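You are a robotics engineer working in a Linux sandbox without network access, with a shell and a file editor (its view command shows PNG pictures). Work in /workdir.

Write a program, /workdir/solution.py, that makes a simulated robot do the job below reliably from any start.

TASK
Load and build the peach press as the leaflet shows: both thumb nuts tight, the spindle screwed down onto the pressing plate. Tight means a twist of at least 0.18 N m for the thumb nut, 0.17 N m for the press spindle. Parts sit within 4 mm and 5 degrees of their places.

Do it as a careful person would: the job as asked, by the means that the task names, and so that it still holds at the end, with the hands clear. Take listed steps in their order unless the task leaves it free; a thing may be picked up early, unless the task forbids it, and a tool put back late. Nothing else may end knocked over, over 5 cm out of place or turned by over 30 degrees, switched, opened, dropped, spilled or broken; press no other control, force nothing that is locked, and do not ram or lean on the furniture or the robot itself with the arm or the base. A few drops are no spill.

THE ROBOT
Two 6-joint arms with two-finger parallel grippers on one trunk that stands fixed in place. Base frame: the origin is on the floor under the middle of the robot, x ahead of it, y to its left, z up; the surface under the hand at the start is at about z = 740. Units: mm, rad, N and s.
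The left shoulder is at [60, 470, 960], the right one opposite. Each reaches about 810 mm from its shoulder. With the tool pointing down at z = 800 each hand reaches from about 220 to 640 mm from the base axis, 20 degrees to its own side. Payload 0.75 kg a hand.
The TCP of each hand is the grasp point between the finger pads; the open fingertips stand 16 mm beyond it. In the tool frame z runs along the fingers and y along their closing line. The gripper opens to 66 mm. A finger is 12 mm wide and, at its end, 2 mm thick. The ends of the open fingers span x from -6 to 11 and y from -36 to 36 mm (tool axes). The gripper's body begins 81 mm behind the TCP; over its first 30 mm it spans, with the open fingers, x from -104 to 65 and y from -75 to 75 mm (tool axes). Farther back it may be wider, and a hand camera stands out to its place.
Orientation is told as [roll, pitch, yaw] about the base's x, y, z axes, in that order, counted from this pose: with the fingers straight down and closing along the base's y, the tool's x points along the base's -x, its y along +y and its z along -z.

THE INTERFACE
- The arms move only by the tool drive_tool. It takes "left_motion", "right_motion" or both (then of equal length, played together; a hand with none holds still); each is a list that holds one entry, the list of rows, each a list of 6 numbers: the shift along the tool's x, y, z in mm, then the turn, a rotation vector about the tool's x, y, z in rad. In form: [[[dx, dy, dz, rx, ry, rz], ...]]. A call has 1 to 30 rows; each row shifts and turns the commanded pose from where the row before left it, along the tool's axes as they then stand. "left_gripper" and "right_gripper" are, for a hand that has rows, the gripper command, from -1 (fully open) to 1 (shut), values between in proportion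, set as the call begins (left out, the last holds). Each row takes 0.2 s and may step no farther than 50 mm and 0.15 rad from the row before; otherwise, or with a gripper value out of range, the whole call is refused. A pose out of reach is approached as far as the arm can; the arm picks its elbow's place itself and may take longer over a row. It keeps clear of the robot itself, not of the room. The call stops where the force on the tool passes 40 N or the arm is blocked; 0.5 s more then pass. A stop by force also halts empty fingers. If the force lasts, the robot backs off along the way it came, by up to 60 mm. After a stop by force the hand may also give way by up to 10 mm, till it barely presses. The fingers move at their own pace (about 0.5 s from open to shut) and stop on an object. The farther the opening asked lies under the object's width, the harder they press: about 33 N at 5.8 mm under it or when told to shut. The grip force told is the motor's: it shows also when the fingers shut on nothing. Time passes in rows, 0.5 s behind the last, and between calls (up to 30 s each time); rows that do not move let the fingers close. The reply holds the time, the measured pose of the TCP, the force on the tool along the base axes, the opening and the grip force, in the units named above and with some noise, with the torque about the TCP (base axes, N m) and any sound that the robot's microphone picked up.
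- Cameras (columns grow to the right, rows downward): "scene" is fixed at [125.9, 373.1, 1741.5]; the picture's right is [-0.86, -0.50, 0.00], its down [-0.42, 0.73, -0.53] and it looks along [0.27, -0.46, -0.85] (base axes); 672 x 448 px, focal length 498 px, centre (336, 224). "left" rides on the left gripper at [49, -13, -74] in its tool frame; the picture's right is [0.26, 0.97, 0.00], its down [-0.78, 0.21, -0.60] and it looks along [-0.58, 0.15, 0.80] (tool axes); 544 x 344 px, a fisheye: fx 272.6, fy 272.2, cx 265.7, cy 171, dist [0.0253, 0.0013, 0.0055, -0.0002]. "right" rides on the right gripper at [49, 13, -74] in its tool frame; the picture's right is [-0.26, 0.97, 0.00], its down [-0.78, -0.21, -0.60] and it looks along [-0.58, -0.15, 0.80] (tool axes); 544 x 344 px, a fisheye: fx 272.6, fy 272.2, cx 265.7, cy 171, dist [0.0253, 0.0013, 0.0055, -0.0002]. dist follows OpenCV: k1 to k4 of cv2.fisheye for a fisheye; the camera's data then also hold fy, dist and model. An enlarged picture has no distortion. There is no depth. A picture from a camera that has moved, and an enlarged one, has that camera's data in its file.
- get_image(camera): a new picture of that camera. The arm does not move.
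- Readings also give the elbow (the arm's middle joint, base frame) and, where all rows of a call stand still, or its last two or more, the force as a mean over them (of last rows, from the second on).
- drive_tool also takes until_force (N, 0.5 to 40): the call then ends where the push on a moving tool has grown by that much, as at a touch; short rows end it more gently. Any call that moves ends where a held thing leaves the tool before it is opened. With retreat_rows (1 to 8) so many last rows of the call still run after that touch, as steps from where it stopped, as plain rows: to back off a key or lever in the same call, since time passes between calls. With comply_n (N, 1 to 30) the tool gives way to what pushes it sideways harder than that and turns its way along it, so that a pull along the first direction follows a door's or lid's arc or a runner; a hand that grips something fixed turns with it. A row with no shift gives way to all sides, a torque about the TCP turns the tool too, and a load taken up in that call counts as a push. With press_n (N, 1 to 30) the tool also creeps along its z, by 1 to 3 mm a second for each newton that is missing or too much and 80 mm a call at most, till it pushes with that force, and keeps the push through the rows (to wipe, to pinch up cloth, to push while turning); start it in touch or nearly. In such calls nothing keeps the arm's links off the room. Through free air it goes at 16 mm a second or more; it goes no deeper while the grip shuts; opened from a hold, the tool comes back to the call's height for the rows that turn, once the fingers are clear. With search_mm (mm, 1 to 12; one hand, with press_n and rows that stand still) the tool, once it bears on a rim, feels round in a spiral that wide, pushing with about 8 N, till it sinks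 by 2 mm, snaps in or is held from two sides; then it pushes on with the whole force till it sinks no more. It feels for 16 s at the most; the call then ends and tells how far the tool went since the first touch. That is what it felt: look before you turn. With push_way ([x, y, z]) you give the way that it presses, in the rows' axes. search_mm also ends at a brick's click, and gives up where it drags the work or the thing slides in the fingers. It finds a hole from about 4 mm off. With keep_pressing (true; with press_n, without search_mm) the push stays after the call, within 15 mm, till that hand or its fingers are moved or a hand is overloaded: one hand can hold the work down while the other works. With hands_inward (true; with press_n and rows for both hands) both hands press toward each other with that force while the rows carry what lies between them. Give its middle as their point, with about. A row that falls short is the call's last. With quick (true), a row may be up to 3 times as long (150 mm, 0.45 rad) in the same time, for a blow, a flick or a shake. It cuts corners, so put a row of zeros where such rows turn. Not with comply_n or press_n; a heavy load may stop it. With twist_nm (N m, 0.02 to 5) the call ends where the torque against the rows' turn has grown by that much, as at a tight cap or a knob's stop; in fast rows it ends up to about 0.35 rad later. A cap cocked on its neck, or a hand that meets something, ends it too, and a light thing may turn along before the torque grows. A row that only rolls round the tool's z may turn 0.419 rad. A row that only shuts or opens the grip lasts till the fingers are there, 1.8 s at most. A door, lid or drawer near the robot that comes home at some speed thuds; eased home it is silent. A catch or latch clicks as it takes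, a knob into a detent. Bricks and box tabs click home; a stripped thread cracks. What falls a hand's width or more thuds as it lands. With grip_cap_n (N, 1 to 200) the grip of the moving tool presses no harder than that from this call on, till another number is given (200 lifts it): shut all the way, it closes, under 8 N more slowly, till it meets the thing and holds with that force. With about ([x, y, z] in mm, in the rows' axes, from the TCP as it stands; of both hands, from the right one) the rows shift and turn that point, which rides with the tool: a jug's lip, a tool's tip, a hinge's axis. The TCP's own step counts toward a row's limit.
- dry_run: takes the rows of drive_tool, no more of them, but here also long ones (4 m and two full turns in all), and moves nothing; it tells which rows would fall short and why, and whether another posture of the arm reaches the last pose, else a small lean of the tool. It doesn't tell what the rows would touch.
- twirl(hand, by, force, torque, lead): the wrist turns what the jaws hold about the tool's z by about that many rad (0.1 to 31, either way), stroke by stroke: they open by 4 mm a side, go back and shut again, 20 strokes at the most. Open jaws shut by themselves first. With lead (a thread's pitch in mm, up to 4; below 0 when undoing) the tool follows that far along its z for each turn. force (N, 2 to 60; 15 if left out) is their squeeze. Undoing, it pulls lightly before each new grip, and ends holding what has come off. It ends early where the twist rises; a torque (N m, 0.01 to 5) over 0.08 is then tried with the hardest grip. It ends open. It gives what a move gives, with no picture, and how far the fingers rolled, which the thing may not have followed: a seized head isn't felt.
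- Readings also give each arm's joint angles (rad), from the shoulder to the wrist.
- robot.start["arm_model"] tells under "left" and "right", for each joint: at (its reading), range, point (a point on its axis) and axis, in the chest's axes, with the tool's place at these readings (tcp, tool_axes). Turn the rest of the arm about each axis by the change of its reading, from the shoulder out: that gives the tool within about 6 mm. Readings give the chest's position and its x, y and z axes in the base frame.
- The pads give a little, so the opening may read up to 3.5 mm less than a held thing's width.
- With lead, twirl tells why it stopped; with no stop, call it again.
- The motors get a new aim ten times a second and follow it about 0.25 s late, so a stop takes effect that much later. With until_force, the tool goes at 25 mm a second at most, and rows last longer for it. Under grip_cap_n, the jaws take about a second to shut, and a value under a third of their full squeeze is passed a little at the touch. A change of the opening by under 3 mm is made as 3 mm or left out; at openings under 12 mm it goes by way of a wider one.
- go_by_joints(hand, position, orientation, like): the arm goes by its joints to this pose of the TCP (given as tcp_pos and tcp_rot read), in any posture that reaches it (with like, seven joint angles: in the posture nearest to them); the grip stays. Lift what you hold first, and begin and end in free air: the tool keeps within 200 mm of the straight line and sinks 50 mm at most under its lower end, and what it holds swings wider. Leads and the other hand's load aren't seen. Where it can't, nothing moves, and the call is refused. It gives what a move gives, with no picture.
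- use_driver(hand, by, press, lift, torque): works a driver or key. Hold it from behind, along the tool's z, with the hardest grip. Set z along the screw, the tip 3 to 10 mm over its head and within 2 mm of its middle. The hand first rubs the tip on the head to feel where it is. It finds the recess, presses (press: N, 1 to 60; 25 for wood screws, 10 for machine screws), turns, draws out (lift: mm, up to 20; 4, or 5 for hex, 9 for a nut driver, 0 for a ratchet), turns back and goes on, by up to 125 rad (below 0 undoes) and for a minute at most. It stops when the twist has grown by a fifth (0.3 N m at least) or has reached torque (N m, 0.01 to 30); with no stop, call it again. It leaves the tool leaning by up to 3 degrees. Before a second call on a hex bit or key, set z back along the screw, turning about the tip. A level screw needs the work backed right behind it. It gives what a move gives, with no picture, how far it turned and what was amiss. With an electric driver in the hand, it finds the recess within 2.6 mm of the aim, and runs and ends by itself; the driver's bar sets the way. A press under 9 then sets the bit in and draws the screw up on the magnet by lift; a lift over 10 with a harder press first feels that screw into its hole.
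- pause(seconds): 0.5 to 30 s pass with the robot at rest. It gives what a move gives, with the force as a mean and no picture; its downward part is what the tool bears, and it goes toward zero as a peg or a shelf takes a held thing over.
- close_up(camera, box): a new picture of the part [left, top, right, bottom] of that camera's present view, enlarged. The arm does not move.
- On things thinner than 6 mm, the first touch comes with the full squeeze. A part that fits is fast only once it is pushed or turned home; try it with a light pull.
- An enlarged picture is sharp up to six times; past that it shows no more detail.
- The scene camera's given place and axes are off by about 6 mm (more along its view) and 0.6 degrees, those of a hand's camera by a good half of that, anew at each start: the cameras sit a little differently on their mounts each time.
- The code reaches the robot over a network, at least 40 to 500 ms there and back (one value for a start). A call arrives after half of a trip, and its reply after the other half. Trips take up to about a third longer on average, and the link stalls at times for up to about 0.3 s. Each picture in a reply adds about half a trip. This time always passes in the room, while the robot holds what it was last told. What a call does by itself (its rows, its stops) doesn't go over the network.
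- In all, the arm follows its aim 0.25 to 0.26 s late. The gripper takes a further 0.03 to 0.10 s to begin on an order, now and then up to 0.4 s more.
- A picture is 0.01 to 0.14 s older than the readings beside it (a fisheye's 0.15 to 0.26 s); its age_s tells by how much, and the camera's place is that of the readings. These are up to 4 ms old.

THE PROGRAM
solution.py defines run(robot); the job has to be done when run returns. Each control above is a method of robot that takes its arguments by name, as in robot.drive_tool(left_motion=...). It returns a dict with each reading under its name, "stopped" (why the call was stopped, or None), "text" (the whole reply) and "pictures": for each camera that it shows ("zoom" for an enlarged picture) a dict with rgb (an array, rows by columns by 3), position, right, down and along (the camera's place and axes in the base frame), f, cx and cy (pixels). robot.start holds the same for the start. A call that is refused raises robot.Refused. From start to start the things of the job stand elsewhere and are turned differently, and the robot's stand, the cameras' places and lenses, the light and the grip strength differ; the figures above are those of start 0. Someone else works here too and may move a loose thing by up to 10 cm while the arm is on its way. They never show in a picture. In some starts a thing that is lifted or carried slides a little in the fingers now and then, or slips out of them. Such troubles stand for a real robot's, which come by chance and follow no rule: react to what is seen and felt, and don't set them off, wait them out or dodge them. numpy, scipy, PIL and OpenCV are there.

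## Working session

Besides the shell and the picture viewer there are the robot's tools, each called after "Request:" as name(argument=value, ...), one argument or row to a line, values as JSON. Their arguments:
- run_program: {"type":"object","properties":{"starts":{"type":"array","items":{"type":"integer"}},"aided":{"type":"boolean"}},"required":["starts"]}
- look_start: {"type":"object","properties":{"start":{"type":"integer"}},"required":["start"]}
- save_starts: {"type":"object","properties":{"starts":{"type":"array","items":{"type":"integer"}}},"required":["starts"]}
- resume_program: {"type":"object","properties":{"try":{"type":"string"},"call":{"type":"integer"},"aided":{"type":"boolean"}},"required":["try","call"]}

Start 0 reads:
t: 0.0
left_tcp_pos: [353.3, 25.2, 1007.5]
left_tcp_rot: [0.014, 0.007, -0.002]
left_ft_force: [0.7, 1.5, -1.6]
left_ft_torque: [0.0, -0.04, 0.03]
left_opening: 66.0
left_grasp_force: 0.0
left_joint angles: [0.988, 0.716, 0.0, 0.654, 0.0, 1.787, 0.984]
left_elbow: [192.9, 268.0, 1147.0]
right_tcp_pos: [424.0, -369.3, 1080.6]
right_tcp_rot: [-0.003, 0.01, 0.002]
right_ft_force: [0.3, -0.4, 0.3]
right_ft_torque: [0.0, 0.0, -0.01]
right_opening: 66.0
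right_grasp_force: 0.1
right_joint angles: [0.271, 0.072, 0.0, 1.414, 0.0, 1.667, 0.269]
right_elbow: [138.1, -447.9, 1254.9]
chest position: [0.1, -0.1, 960.1]
chest axes: [[1.0, 0.0, 0.0], [0.0, 1.0, 0.0], [0.0, 0.0, 1.0]]
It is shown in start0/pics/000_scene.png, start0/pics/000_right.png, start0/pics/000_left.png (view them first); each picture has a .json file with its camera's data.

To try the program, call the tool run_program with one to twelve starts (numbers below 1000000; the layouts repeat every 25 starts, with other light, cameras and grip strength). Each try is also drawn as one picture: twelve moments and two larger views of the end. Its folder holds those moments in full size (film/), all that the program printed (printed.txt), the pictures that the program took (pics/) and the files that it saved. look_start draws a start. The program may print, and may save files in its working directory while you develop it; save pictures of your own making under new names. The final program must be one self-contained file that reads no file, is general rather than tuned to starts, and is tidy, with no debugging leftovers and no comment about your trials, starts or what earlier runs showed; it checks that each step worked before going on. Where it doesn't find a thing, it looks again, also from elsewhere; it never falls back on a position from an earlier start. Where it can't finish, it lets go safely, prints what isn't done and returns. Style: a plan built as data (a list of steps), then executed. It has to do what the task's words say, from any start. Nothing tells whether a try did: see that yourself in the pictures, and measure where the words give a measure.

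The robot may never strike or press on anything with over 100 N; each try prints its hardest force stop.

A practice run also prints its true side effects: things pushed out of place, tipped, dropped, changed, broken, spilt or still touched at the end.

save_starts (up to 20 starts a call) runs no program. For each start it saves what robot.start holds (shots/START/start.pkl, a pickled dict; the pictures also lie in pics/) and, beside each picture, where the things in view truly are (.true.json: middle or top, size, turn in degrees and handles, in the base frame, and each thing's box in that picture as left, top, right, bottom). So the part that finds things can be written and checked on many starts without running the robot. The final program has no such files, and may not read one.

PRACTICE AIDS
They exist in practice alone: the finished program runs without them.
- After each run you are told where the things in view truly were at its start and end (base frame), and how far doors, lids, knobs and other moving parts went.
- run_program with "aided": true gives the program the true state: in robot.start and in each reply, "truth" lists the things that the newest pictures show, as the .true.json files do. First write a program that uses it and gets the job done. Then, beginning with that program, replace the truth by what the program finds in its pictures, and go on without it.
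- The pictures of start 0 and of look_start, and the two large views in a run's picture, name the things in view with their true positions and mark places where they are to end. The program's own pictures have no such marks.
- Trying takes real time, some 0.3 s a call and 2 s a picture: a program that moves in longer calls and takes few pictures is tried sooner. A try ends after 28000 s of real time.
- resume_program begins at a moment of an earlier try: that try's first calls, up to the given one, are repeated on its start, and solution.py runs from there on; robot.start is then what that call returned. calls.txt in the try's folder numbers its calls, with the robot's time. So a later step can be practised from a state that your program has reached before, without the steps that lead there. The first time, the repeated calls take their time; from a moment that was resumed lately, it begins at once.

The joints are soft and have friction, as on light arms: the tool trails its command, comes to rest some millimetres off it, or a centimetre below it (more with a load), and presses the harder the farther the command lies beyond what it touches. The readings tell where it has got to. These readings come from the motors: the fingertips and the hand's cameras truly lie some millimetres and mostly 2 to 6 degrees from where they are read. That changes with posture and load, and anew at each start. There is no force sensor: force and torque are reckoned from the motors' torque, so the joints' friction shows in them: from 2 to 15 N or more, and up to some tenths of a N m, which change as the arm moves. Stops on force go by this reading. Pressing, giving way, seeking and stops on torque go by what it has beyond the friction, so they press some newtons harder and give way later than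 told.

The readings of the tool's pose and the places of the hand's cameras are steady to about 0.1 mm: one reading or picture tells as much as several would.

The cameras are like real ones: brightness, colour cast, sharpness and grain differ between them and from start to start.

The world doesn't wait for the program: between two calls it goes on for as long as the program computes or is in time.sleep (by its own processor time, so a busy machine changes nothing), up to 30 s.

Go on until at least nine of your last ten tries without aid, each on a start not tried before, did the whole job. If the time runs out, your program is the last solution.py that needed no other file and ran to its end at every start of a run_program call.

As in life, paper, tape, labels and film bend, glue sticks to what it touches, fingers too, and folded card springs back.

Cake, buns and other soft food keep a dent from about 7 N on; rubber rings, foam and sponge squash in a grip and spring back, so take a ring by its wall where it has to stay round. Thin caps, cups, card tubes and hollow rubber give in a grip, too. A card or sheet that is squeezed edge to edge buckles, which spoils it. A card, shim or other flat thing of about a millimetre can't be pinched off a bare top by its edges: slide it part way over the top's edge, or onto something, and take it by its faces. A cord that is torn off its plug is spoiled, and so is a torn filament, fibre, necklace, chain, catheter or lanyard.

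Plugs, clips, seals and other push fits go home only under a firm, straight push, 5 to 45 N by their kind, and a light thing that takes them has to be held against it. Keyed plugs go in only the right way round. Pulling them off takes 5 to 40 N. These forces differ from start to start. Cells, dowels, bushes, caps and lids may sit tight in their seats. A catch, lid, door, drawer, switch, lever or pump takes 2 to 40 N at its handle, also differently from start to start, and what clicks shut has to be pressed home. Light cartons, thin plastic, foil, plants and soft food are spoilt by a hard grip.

```bash
cd /workdir && ls -laR . | head -50 && cat start0/pics/*.json && nproc && free -g && python3 -c "import cv2, numpy, scipy; print(cv2.__version__, numpy.__version__, scipy.__version__)"
```

```text
.:
total 16
drwxr-xr-x  4 agent agent 4096 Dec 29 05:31 .
drwxr-xr-x 22 root  root  4096 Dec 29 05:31 ..
drwxr-xr-x  2 agent agent 4096 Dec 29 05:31 pics
drwxr-xr-x  3 agent agent 4096 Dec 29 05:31 start0

./pics:
total 8
drwxr-xr-x 2 agent agent 4096 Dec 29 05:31 .
drwxr-xr-x 4 agent agent 4096 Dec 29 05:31 ..

./start0:
total 12
drwxr-xr-x 3 agent agent 4096 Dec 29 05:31 .
drwxr-xr-x 4 agent agent 4096 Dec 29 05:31 ..
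drwxr-xr-x 2 agent agent 4096 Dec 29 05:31 pics

./start0/pics:
total 1052
drwxr-xr-x 2 agent agent   4096 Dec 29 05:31 .
drwxr-xr-x 3 agent agent   4096 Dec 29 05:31 ..
-rw-r--r-- 1 agent agent    270 Jan  1  1970 000_left.json
-rw-r--r-- 1 agent agent 298138 Jan  1  1970 000_left.png
-rw-r--r-- 1 agent agent    275 Jan  1  1970 000_right.json
-rw-r--r-- 1 agent agent 273994 Jan  1  1970 000_right.png
-rw-r--r-- 1 agent agent    197 Jan  1  1970 000_scene.json
-rw-r--r-- 1 agent agent 481222 Jan  1  1970 000_scene.png
{"position": [303.6, 12.2, 1082.4], "right": [-0.2539, 0.9671, 0.0153], "down": [0.781, 0.1956, 0.5932], "along": [0.5708, 0.1625, -0.8049], "f": 272.6, "cx": 265.7, "cy": 171.0, "fy": 272.2, "dist": [0.0253, 0.0013, 0.0055, -0.0002], "model": "fisheye", "age_s": 0.227}{"position": [376.0, -355.4, 1155.6], "right": [0.2544, 0.9671, -0.0056], "down": [0.7825, -0.2024, 0.5888], "along": [0.5684, -0.1542, -0.8082], "f": 272.6, "cx": 265.7, "cy": 171.0, "fy": 272.2, "dist": [0.0253, 0.0013, 0.0055, -0.0002], "model": "fisheye", "age_s": 0.204}{"position": [125.9, 373.1, 1741.5], "right": [-0.8649, -0.5019, 0.0], "down": [-0.4242, 0.7311, -0.5344], "along": [0.2682, -0.4622, -0.8452], "f": 498.4, "cx": 336.0, "cy": 224.0, "age_s": 0.111}2
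               total        used        free      shared  buff/cache   available
Mem:               3           0           3           0           0           3
Swap:              0           0           0
4.12.0 2.3.5 1.16.1
```

View /workdir/start0/pics/000_scene.png

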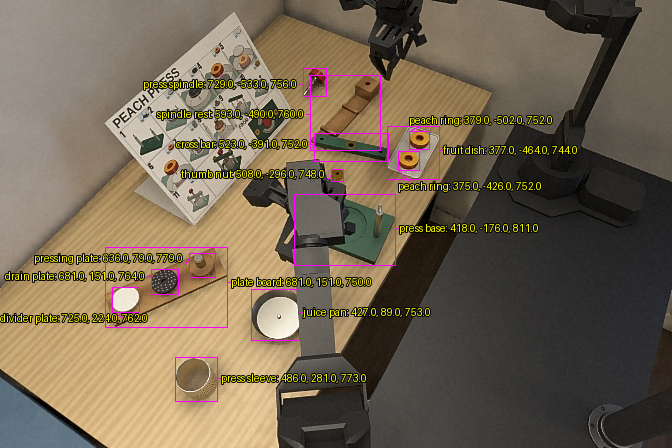

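View /workdir/start0/pics/000_right.png

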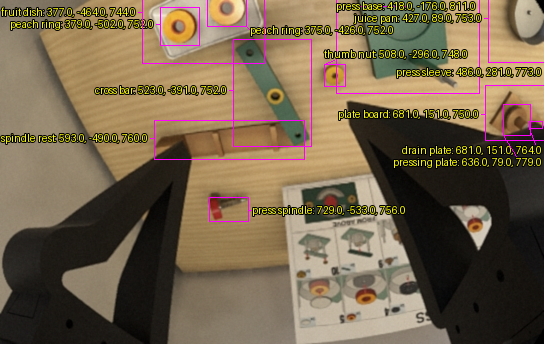

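View /workdir/start0/pics/000_left.png

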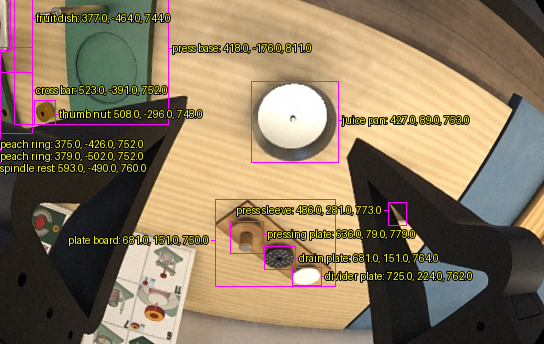

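Request:
save_starts(
  starts=[0,1,2,3,4,5,6,7,8,9,10,11,12,13,14,15,16,17,18,19],
)

```text
shots/0: start.pkl, pics/000_scene.true.json, pics/000_right.true.json, pics/000_left.true.json
shots/1: start.pkl, pics/000_scene.true.json, pics/000_right.true.json, pics/000_left.true.json
shots/2: start.pkl, pics/000_scene.true.json, pics/000_right.true.json, pics/000_left.true.json
shots/3: start.pkl, pics/000_scene.true.json, pics/000_right.true.json, pics/000_left.true.json
shots/4: start.pkl, pics/000_scene.true.json, pics/000_right.true.json, pics/000_left.true.json
shots/5: start.pkl, pics/000_scene.true.json, pics/000_right.true.json, pics/000_left.true.json
shots/6: start.pkl, pics/000_scene.true.json, pics/000_right.true.json, pics/000_left.true.json
shots/7: start.pkl, pics/000_scene.true.json, pics/000_right.true.json, pics/000_left.true.json
shots/8: start.pkl, pics/000_scene.true.json, pics/000_right.true.json, pics/000_left.true.json
shots/9: start.pkl, pics/000_scene.true.json, pics/000_right.true.json, pics/000_left.true.json
shots/10: start.pkl, pics/000_scene.true.json, pics/000_right.true.json, pics/000_left.true.json
shots/11: start.pkl, pics/000_scene.true.json, pics/000_right.true.json, pics/000_left.true.json
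shots/12: start.pkl, pics/000_scene.true.json, pics/000_right.true.json, pics/000_left.true.json
shots/13: start.pkl, pics/000_scene.true.json, pics/000_right.true.json, pics/000_left.true.json
shots/14: start.pkl, pics/000_scene.true.json, pics/000_right.true.json, pics/000_left.true.json
shots/15: start.pkl, pics/000_scene.true.json, pics/000_right.true.json, pics/000_left.true.json
shots/16: start.pkl, pics/000_scene.true.json, pics/000_right.true.json, pics/000_left.true.json
shots/17: start.pkl, pics/000_scene.true.json, pics/000_right.true.json, pics/000_left.true.json
shots/18: start.pkl, pics/000_scene.true.json, pics/000_right.true.json, pics/000_left.true.json
shots/19: start.pkl, pics/000_scene.true.json, pics/000_right.true.json, pics/000_left.true.json
```

```bash
cd /workdir && cat > solution.py <<'EOF'
import numpy as np
from PIL import Image
def run(robot):
    print(robot.start.keys())
    print(robot.start['text'])
    for k,v in robot.start.items():
        if k not in ('pictures','text'): print(k, v)
    for i,box in enumerate([[95,5,315,225],[100,60,210,170],[160,10,270,120],[190,70,300,180],[130,120,240,225],[290,60,450,200],[100,235,240,335],[160,280,310,410],[290,180,410,275]]):
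        r=robot.close_up(camera='scene',box=box)
        print(r['text'])
        print(r['pictures'].keys(), {k:v for k,v in r['pictures']['zoom'].items() if k!='rgb'}, r['pictures']['zoom']['rgb'].shape)
EOF
```

```text
(no output)
```

Request:
run_program(
  starts=[0],
  aided=true,
)

```text
start 0: the program ran to its end; ended at 4 s after 9 calls; force stops 0; side effects: none; picture: runs/002_start0/film.png
truly, at the start (base frame, mm): press base middle [418.0, -176.0, 811.0], turned 6.0 degrees; juice pan middle [427.0, 89.0, 753.0], turned -103.0 degrees; drain plate middle [681.0, 151.0, 764.0], turned -122.0 degrees; press sleeve middle [486.0, 281.0, 773.0], turned 105.0 degrees; peach ring middle [375.0, -426.0, 752.0], turned -87.0 degrees; divider plate middle [725.0, 224.0, 762.0], turned -122.0 degrees; peach ring middle [379.0, -502.0, 752.0], turned -87.0 degrees; pressing plate middle [636.0, 79.0, 779.0], turned -122.0 degrees; cross bar middle [523.0, -391.0, 752.0], turned 16.0 degrees; thumb nut middle [508.0, -296.0, 748.0], turned 1.0 degrees; press spindle middle [729.0, -533.0, 756.0], turned 26.0 degrees; fruit dish middle [377.0, -464.0, 744.0], turned -87.0 degrees; spindle rest middle [593.0, -490.0, 760.0], turned -95.0 degrees; plate board middle [681.0, 151.0, 750.0], turned -122.0 degrees
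truly, at the end (base frame, mm): press base middle [418.0, -176.0, 811.0], turned 6.0 degrees; juice pan middle [427.0, 89.0, 753.0], turned -103.0 degrees; drain plate middle [681.0, 151.0, 764.0], turned -122.0 degrees; press sleeve middle [486.0, 281.0, 773.0], turned 105.0 degrees; peach ring middle [375.0, -426.0, 752.0], turned -87.0 degrees; divider plate middle [725.0, 224.0, 762.0], turned -122.0 degrees; peach ring middle [379.0, -502.0, 752.0], turned -87.0 degrees; pressing plate middle [636.0, 79.0, 779.0], turned -122.0 degrees; cross bar middle [523.0, -391.0, 752.0], turned 16.0 degrees; thumb nut middle [508.0, -296.0, 748.0], turned 1.0 degrees; press spindle middle [729.0, -533.0, 756.0], turned 26.0 degrees; fruit dish middle [377.0, -464.0, 744.0], turned -87.0 degrees; spindle rest middle [593.0, -490.0, 760.0], turned -95.0 degrees; plate board middle [681.0, 151.0, 750.0], turned -122.0 degrees
f, cx and cy of its own
dict_keys(['zoom']) {'position': array([ 125.9,  373.1, 1741.5]), 'right': array([-0.8649, -0.5019,  0.    ]), 'down': array([-0.4242,  0.7311, -0.5344]), 'along': array([ 0.2682, -0.4622, -0.8452]), 'f': 2029.8, 'cx': 1073.2, 'cy': 667.9, 'age_s': 0.127} (448, 672, 3)
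4.07 times; it has an f, cx and cy of its own
dict_keys(['zoom']) {'position': array([ 125.9,  373.1, 1741.5]), 'right': array([-0.8649, -0.5019,  0.    ]), 'down': array([-0.4242,  0.7311, -0.5344]), 'along': array([ 0.2682, -0.4622, -0.8452]), 'f': 2029.8, 'cx': 828.8, 'cy': 871.6, 'age_s': 0.11} (448, 672, 3)
4.07 times; it has an f, cx and cy of its own
dict_keys(['zoom']) {'position': array([ 125.9,  373.1, 1741.5]), 'right': array([-0.8649, -0.5019,  0.    ]), 'down': array([-0.4242,  0.7311, -0.5344]), 'along': array([ 0.2682, -0.4622, -0.8452]), 'f': 2029.8, 'cx': 706.6, 'cy': 627.2, 'age_s': 0.126} (448, 672, 3)
4.27 times; it has an f, cx and cy of its own
dict_keys(['zoom']) {'position': array([ 125.9,  373.1, 1741.5]), 'right': array([-0.8649, -0.5019,  0.    ]), 'down': array([-0.4242,  0.7311, -0.5344]), 'along': array([ 0.2682, -0.4622, -0.8452]), 'f': 2126.4, 'cx': 980.3, 'cy': 443.7, 'age_s': 0.133} (448, 672, 3)
3.20 times; it has an f, cx and cy of its own
dict_keys(['zoom']) {'position': array([ 125.9,  373.1, 1741.5]), 'right': array([-0.8649, -0.5019,  0.    ]), 'down': array([-0.4242,  0.7311, -0.5344]), 'along': array([ 0.2682, -0.4622, -0.8452]), 'f': 1594.8, 'cx': 227.2, 'cy': 524.8, 'age_s': 0.115} (448, 672, 3)
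4.48 times; it has an f, cx and cy of its own
dict_keys(['zoom']) {'position': array([ 125.9,  373.1, 1741.5]), 'right': array([-0.8649, -0.5019,  0.    ]), 'down': array([-0.4242,  0.7311, -0.5344]), 'along': array([ 0.2682, -0.4622, -0.8452]), 'f': 2232.8, 'cx': 1079.7, 'cy': -49.3, 'age_s': 0.118} (448, 672, 3)
3.45 times; it has an f, cx and cy of its own
dict_keys(['zoom']) {'position': array([ 125.9,  373.1, 1741.5]), 'right': array([-0.8649, -0.5019,  0.    ]), 'down': array([-0.4242,  0.7311, -0.5344]), 'along': array([ 0.2682, -0.4622, -0.8452]), 'f': 1717.5, 'cx': 684.1, 'cy': -193.0, 'age_s': 0.135} (448, 672, 3)
4.72 times; it has an f, cx and cy of its own
dict_keys(['zoom']) {'position': array([ 125.9,  373.1, 1741.5]), 'right': array([-0.8649, -0.5019,  0.    ]), 'down': array([-0.4242,  0.7311, -0.5344]), 'along': array([ 0.2682, -0.4622, -0.8452]), 'f': 2350.3, 'cx': 270.0, 'cy': 207.5, 'age_s': 0.104} (448, 672, 3)
```

```bash
cd /workdir && ls -R runs | head -60; cat runs/002_start0/printed.txt | head -60; cat shots/0/pics/000_scene.true.json; cat runs/002_start0/calls.txt
```

```text
runs:
002_start0

runs/002_start0:
calls.txt
film
film.png
pics
printed.txt
solution.py

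runs/002_start0/film:
00_0s.png
01_0s.png
02_0s.png
03_0s.png
04_0s.png
05_0s.png
06_4s.png
07_4s.png
08_4s.png
09_4s.png
10_4s.png
11_4s.png

runs/002_start0/pics:
000_left.json
000_left.png
000_right.json
000_right.png
000_scene.json
000_scene.png
001_zoom.json
001_zoom.png
002_zoom.json
002_zoom.png
003_zoom.json
003_zoom.png
004_zoom.json
004_zoom.png
005_zoom.json
005_zoom.png
006_zoom.json
006_zoom.png
007_zoom.json
007_zoom.png
008_zoom.json
008_zoom.png
009_zoom.json
009_zoom.png
dict_keys(['stopped', 'text', 't', 'left_tcp_pos', 'left_tcp_rot', 'left_ft_force', 'left_ft_torque', 'left_opening', 'left_grasp_force', 'left_joint angles', 'left_elbow', 'right_tcp_pos', 'right_tcp_rot', 'right_ft_force', 'right_ft_torque', 'right_opening', 'right_grasp_force', 'right_joint angles', 'right_elbow', 'chest position', 'chest axes', 'truth', 'pictures', 'arm_model'])
t: 0.0
left_tcp_pos: [353.3, 25.2, 1007.5]
left_tcp_rot: [0.014, 0.007, -0.002]
left_ft_force: [0.7, 1.5, -1.6]
left_ft_torque: [0.0, -0.04, 0.03]
left_opening: 66.0
left_grasp_force: 0.0
left_joint angles: [0.988, 0.716, 0.0, 0.654, 0.0, 1.787, 0.984]
left_elbow: [192.9, 268.0, 1147.0]
right_tcp_pos: [424.0, -369.3, 1080.6]
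right_tcp_rot: [-0.003, 0.01, 0.002]
right_ft_force: [0.3, -0.4, 0.3]
right_ft_torque: [0.0, 0.0, -0.01]
right_opening: 66.0
right_grasp_force: 0.1
right_joint angles: [0.271, 0.072, 0.0, 1.414, 0.0, 1.667, 0.269]
right_elbow: [138.1, -447.9, 1254.9]
chest position: [0.1, -0.1, 960.1]
chest axes: [[1.0, 0.0, 0.0], [0.0, 1.0, 0.0], [0.0, 0.0, 1.0]]
stopped None
t 0.0
left_tcp_pos [353.3, 25.2, 1007.5]
left_tcp_rot [0.014, 0.007, -0.002]
left_ft_force [0.7, 1.5, -1.6]
left_ft_torque [0.0, -0.04, 0.03]
left_opening 66.0
left_grasp_force 0.0
left_joint angles [0.988, 0.716, 0.0, 0.654, 0.0, 1.787, 0.984]
left_elbow [192.9, 268.0, 1147.0]
right_tcp_pos [424.0, -369.3, 1080.6]
right_tcp_rot [-0.003, 0.01, 0.002]
right_ft_force [0.3, -0.4, 0.3]
right_ft_torque [0.0, 0.0, -0.01]
right_opening 66.0
right_grasp_force 0.1
right_joint angles [0.271, 0.072, 0.0, 1.414, 0.0, 1.667, 0.269]
right_elbow [138.1, -447.9, 1254.9]
chest position [0.1, -0.1, 960.1]
chest axes [[1.0, 0.0, 0.0], [0.0, 1.0, 0.0], [0.0, 0.0, 1.0]]
truth [{'name': 'press base', 'centre': [418.0, -176.0, 811.0], 'size': [200.0, 130.0, 143.0], 'yaw': 6.0, 'tilt': 0, 'foot_top_z': [740.0, 883.0]}, {'name': 'juice pan', 'centre': [427.0, 89.0, 753.0], 'size': [112.0, 112.0, 27.0], 'yaw': -103.0, 'tilt': 0, 'foot_top_z': [740.0, 767.0]}, {'name': 'drain plate', 'centre': [681.0, 151.0, 764.0], 'size': [56.0, 56.0, 8.0], 'yaw': -122.0, 'tilt': 0, 'foot_top_z': [760.0, 768.0]}, {'name': 'press sleeve', 'centre': [486.0, 281.0, 773.0], 'size': [65.0, 65.0, 66.0], 'yaw': 105.0, 'tilt': 0, 'foot_top_z': [740.0, 806.0]}, {'name': 'peach ring', 'centre': [375.0, -426.0, 752.0], 'size': [52.0, 52.0, 16.0], 'yaw': -87.0, 'tilt': 0, 'foot_top_z': [744.0, 760.0]}, {'name': 'divider plate', 'centre': [725.0, 224.0, 762.0], 'size':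 [56.0, 56.0, 5.0], 'yaw': -122.0, 'tilt': 0, 'foot_top_z': [760.0, 765.0]}, {'name': 'peach ring', 'centre': [379.0, -502.0, 752.0], 'size': [52.0, 52.0, 16.0], 'yaw': -87.0, 'tilt': 0, 'foot_top_z': [744.0, 760.0]}, {'name': 'pressing plate', 'centre': [636.0, 79.0, 779.0], 'size': [56.0, 56.0, 38.0], 'yaw': -122.0, 'tilt': 0, 'foot_top_z': [760.0, 798.0]}, {'name': 'cross bar', 'centre': [523.0, -391.0, 752.0], 'size': [188.0, 30.0, 16.0], 'yaw': 16.0, 'tilt': 2, 'foot_top_z': [740.0, 764.0]}, {'name': 'thumb nut', 'centre': [508.0, -296.0, 748.0], 'size': [30.0, 30.0, 17.0], 'yaw': 1.0, 'tilt': 0, 'foot_top_z': [740.0, 757.0]}, {'name': 'press spindle', 'centre': [729.0, -533.0, 756.0], 'size': [50.0, 50.0, 78.0], 'yaw': 26.0, 'tilt': 71, 'foot_top_z': [712.0, 801.0]}, {'name': 'fruit dish', 'centre': [377.0, -464.0, 744.0], 'size': [160.0, 90.0, 8.0], 'yaw': -87.0, 'tilt': 0, 'foot_top_z': [740.0, 748.0]}, {'name': 'spindle rest', 'centre': [593.0, -490.0, 760.0], 'size': [260.0, 50.0, 40.0], 'yaw': -95.0, 'tilt': 0, 'foot_top_z': [740.0, 780.0]}, {'name': 'plate board', 'centre': [681.0, 151.0, 750.0], 'size': [250.0, 80.0, 20.0], 'yaw': -122.0, 'tilt': 0, 'foot_top_z': [740.0, 760.0]}]
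arm_model {'left': {'at': [0.98821, 0.71576, 0.0, 0.6545, -0.00052, 1.78722, 0.98471], 'range': [[-3.05433, 3.05433], [-1.81514, 1.22173], [0.0, 0.0], [0.03491, 3.10669], [-3.05433, 3.05433], [-1.8326, 2.19911], [-3.05433, 3.05433]], 'point': [[60.0, 470.0, -48.0], [60.0, 470.0, 0.0], [60.0, 470.0, 0.0], [193.0, 268.1, 187.3], [300.8, 104.4, 227.2], [354.8, 22.6, 247.1], [353.9, 24.0, 142.4]], 'axis': [[0.0, 0.0, -1.0], [0.8351, 0.5502, 0.0], [0.0, 0.0, 0.0], [0.8351, 0.5502, 0.0], [-0.5391, 0.8183, -0.1992], [0.835, 0.5502, 0.0006], [0.0082, -0.0135, 0.9999]], 'slides': [False, False, False, False, False, False, False], 'tcp': [353.2, 25.3, 47.4], 'tool_axes': [[-1.0, 0.0025, 0.0074], [0.0026, 0.9999, 0.0134], [-0.0074, 0.0135, -0.9999]]}, 'right': {'at': [0.27035, 0.07208, 0.0, 1.41424, 0.0, 1.66696, 0.26826], 'range': [[-3.05433, 3.05433], [-1.81514, 1.22173], [0.0, 0.0], [0.03491, 3.10669], [-3.05433, 3.05433], [-1.8326, 2.19911], [-3.05433, 3.05433]], 'point': [[60.0, -470.0, -48.1], [60.0, -470.0, 0.0], [60.0, -470.0, 0.0], [138.1, -448.4, 294.9], [330.1, -395.1, 311.8], [426.1, -368.5, 320.2], [425.0, -368.8, 215.5]], 'axis': [[0.0, 0.0, 1.0], [-0.2671, 0.9637, 0.0], [0.0, 0.0, 0.0], [-0.2671, 0.9637, 0.0], [0.9602, 0.2662, 0.0843], [-0.2671, 0.9637, 0.0001], [-0.0113, -0.0031, -0.9999]], 'slides': [False, False, False, False, False, False, False], 'tcp': [424.0, -369.1, 120.5], 'tool_axes': [[-0.9999, -0.0013, 0.0105], [-0.0013, 1.0, -0.0031], [-0.0105, -0.0031, -0.9999]]}}
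2.04 times; it has an f, cx and cy of its own
dict_keys(['zoom']) {'position': array([ 125.9,  373.1, 1741.5]), 'right': array([-0.8649, -0.5019,  0.    ]), 'down': array([-0.4242,  0.7311, -0.5344]), 'along': array([ 0.2682, -0.4622, -0.8452]), 'f': 1014.9, 'cx': 602.8, 'cy': 446.0, 'age_s': 0.124} (448, 672, 3)
4.07 times; it has an f, cx and cy of its own
dict_keys(['zoom']) {'position': array([ 125.9,  373.1, 1741.5]), 'right': array([-0.8649, -0.5019,  0.    ]), 'down': array([-0.4242,  0.7311, -0.5344]), 'along': array([ 0.2682, -0.4622, -0.8452]), 'f': 2029.8, 'cx': 1073.2, 'cy': 667.9, 'age_s': 0.127} (448, 672, 3)
4.07 times; it has an f, cx and cy of its own
dict_keys(['zoom']) {'position': array([ 125.9,  373.1, 1741.5]), 'right': array([-0.8649, -0.5019,  0.    ]), 'down': array([-0.4242,  0.7311, -0.5344]), 'along': array([ 0.2682, -0.4622, -0.8452]), 'f': 2029.8, 'cx': 828.8, 'cy': 871.6, 'age_s': 0.11} (448, 672, 3)
4.07 times; it has an f, cx and cy of its own
dict_keys(['zoom']) {'position': array([ 125.9,  373.1, 1741.5]), 'right': array([-0.8649, -0.5019,  0.    ]), 'down': array([-0.4242,  0.7311, -0.5344]), 'along': array([ 0.2682, -0.4622, -0.8452]), 'f': 2029.8, 'cx': 706.6, 'cy': 627.2, 'age_s': 0.126} (448, 672, 3)
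4.27 times; it has an f, cx and cy of its own
dict_keys(['zoom']) {'position': array([ 125.9,  373.1, 1741.5]), 'right': array([-0.8649, -0.5019,  0.    ]), 'down': array([-0.4242,  0.7311, -0.5344]), 'along': array([ 0.2682, -0.4622, -0.8452]), 'f': 2126.4, 'cx': 980.3, 'cy': 443.7, 'age_s': 0.133} (448, 672, 3)
3.20 times; it has an f, cx and cy of its own
dict_keys(['zoom']) {'position': array([ 125.9,  373.1, 1741.5]), 'right': array([-0.8649, -0.5019,  0.    ]), 'down': array([-0.4242,  0.7311, -0.5344]), 'along': array([ 0.2682, -0.4622, -0.8452]), 'f': 1594.8, 'cx': 227.2, 'cy': 524.8, 'age_s': 0.115} (448, 672, 3)
4.48 times; it has an f, cx and cy of its own
dict_keys(['zoom']) {'position': array([ 125.9,  373.1, 1741.5]), 'right': array([-0.8649, -0.5019,  0.    ]), 'down': array([-0.4242,  0.7311, -0.5344]), 'along': array([ 0.2682, -0.4622, -0.8452]), 'f': 2232.8, 'cx': 1079.7, 'cy': -49.3, 'age_s': 0.118} (448, 672, 3)
3.45 times; it has an f, cx and cy of its own
dict_keys(['zoom']) {'position': array([ 125.9,  373.1, 1741.5]), 'right': array([-0.8649, -0.5019,  0.    ]), 'down': array([-0.4242,  0.7311, -0.5344]), 'along': array([ 0.2682, -0.4622, -0.8452]), 'f': 1717.5, 'cx': 684.1, 'cy': -193.0, 'age_s': 0.135} (448, 672, 3)
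4.72 times; it has an f, cx and cy of its own
dict_keys(['zoom']) {'position': array([ 125.9,  373.1, 1741.5]), 'right': array([-0.8649, -0.5019,  0.    ]), 'down': array([-0.4242,  0.7311, -0.5344]), 'along': array([ 0.2682, -0.4622, -0.8452]), 'f': 2350.3, 'cx': 270.0, 'cy': 207.5, 'age_s': 0.104} (448, 672, 3)
{"time_s": 0.0, "things": [{"name": "press base", "centre": [418.0, -176.0, 811.0], "size": [200.0, 130.0, 143.0], "yaw": 6.0, "tilt": 0, "foot_top_z": [740.0, 883.0], "box": [294, 194, 395, 265]}, {"name": "juice pan", "centre": [427.0, 89.0, 753.0], "size": [112.0, 112.0, 27.0], "yaw": -103.0, "tilt": 0, "foot_top_z": [740.0, 767.0], "box": [251, 289, 299, 340]}, {"name": "drain plate", "centre": [681.0, 151.0, 764.0], "size": [56.0, 56.0, 8.0], "yaw": -122.0, "tilt": 0, "foot_top_z": [760.0, 768.0], "box": [151, 269, 178, 294]}, {"name": "press sleeve", "centre": [486.0, 281.0, 773.0], "size": [65.0, 65.0, 66.0], "yaw": 105.0, "tilt": 0, "foot_top_z": [740.0, 806.0], "box": [175, 357, 217, 401]}, {"name": "peach ring", "centre": [375.0, -426.0, 752.0], "size": [52.0, 52.0, 16.0], "yaw": -87.0, "tilt": 0, "foot_top_z": [744.0, 760.0], "box": [398, 151, 419, 170]}, {"name": "divider plate", "centre": [725.0, 224.0, 762.0], "size": [56.0, 56.0, 5.0], "yaw": -122.0, "tilt": 0, "foot_top_z": [760.0, 765.0], "box": [112, 287, 139, 312]}, {"name": "peach ring", "centre": [379.0, -502.0, 752.0], "size": [52.0, 52.0, 16.0], "yaw": -87.0, "tilt": 0, "foot_top_z": [744.0, 760.0], "box": [409, 131, 429, 149]}, {"name": "pressing plate", "centre": [636.0, 79.0, 779.0], "size": [56.0, 56.0, 38.0], "yaw": -122.0, "tilt": 0, "foot_top_z": [760.0, 798.0], "box": [189, 253, 215, 277]}, {"name": "cross bar", "centre": [523.0, -391.0, 752.0], "size": [188.0, 30.0, 16.0], "yaw":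 16.0, "tilt": 2, "foot_top_z": [740.0, 764.0], "box": [314, 133, 388, 161]}, {"name": "thumb nut", "centre": [508.0, -296.0, 748.0], "size": [30.0, 30.0, 17.0], "yaw": 1.0, "tilt": 0, "foot_top_z": [740.0, 757.0], "box": [331, 169, 343, 181]}, {"name": "press spindle", "centre": [729.0, -533.0, 756.0], "size": [50.0, 50.0, 78.0], "yaw": 26.0, "tilt": 71, "foot_top_z": [712.0, 801.0], "box": [303, 68, 326, 96]}, {"name": "fruit dish", "centre": [377.0, -464.0, 744.0], "size": [160.0, 90.0, 8.0], "yaw": -87.0, "tilt": 0, "foot_top_z": [740.0, 748.0], "box": [387, 126, 439, 179]}, {"name": "spindle rest", "centre": [593.0, -490.0, 760.0], "size": [260.0, 50.0, 40.0], "yaw": -95.0, "tilt": 0, "foot_top_z": [740.0, 780.0], "box": [310, 75, 380, 150]}, {"name": "plate board", "centre": [681.0, 151.0, 750.0], "size": [250.0, 80.0, 20.0], "yaw": -122.0, "tilt": 0, "foot_top_z": [740.0, 760.0], "box": [105, 247, 227, 327]}]}1 0.2 s close_up
2 0.7 s close_up
3 1.1 s close_up
4 1.6 s close_up
5 2.0 s close_up
6 2.4 s close_up
7 2.9 s close_up
8 3.4 s close_up
9 3.8 s close_up
```

View /workdir/runs/002_start0/pics/001_zoom.png

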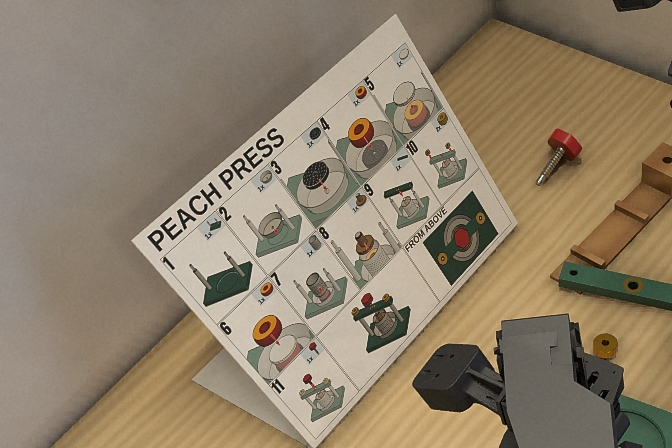

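View /workdir/runs/002_start0/film.png

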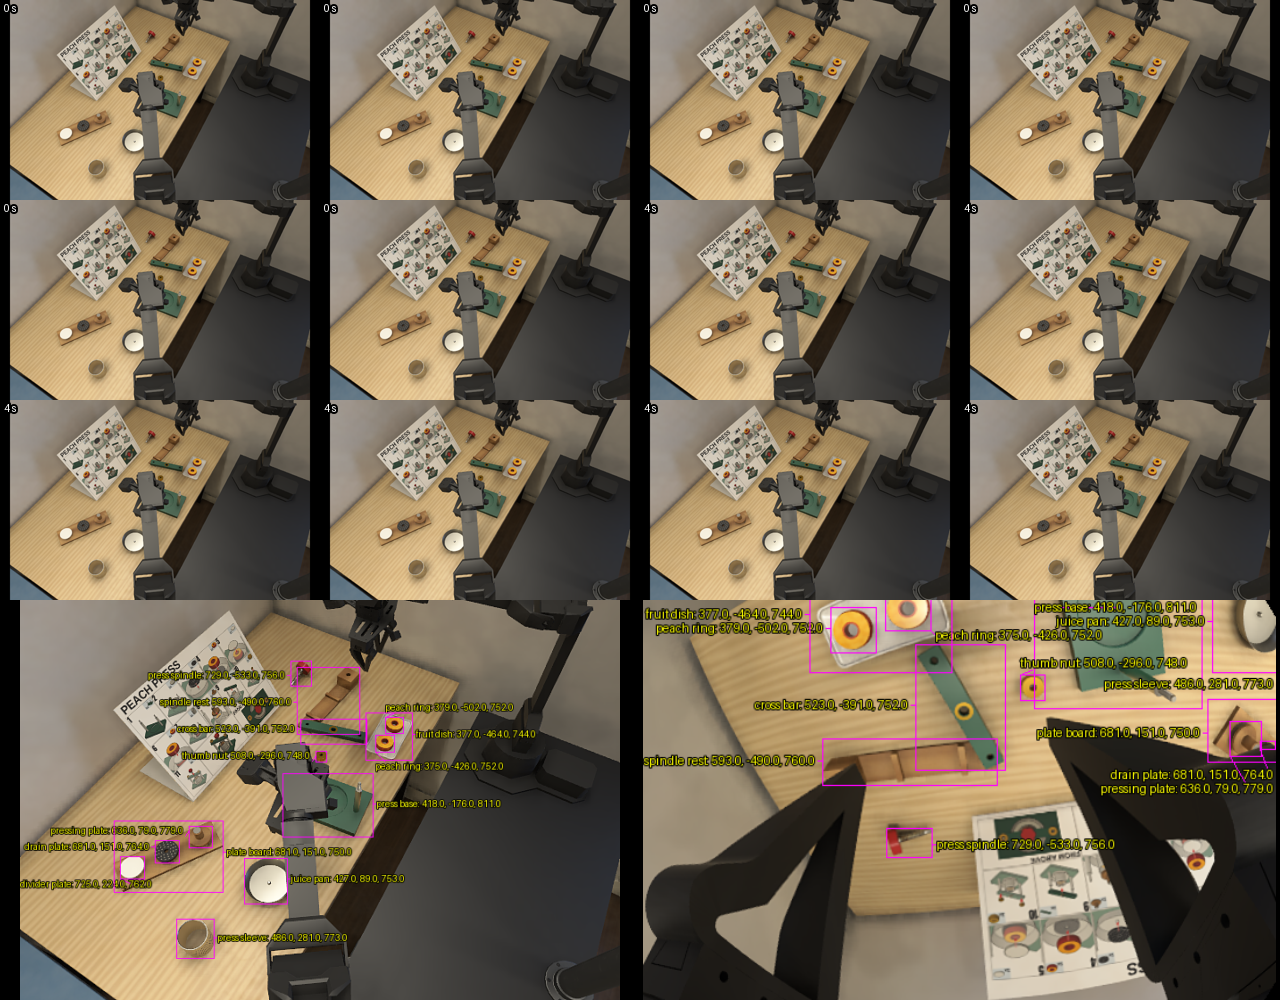

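```bash
cd /workdir && mkdir -p tools tmp && cat > tools/mont.py <<'EOF'
import sys
from PIL import Image, ImageDraw
def mont(files,out,cols=2,scale=1.0,label=True):
    ims=[Image.open(f).convert('RGB') if isinstance(f,str) else Image.fromarray(f) for f in files]
    ims=[i.resize((int(i.width*scale),int(i.height*scale)),Image.LANCZOS) for i in ims]
    w=max(i.width for i in ims);h=max(i.height for i in ims)
    rows=(len(ims)+cols-1)//cols
    M=Image.new('RGB',(w*cols,h*rows))
    d=ImageDraw.Draw(M)
    for k,i in enumerate(ims):
        M.paste(i,((k%cols)*w,(k//cols)*h))
        if label and isinstance(files[k],str): d.text(((k%cols)*w+3,(k//cols)*h+3),'/'.join(files[k].split('/')[-3:]).replace('/pics',''),fill=(255,255,0))
    M.save(out)
if __name__=='__main__':
    mont(sys.argv[4:],sys.argv[1],int(sys.argv[2]),float(sys.argv[3]))
EOF
python3 tools/mont.py tmp/m.png 2 1.0 runs/002_start0/pics/00[2-5]_zoom.png; python3 tools/mont.py tmp/m2.png 2 1.0 runs/002_start0/pics/00[6-9]_zoom.png
```

```text
(no output)
```

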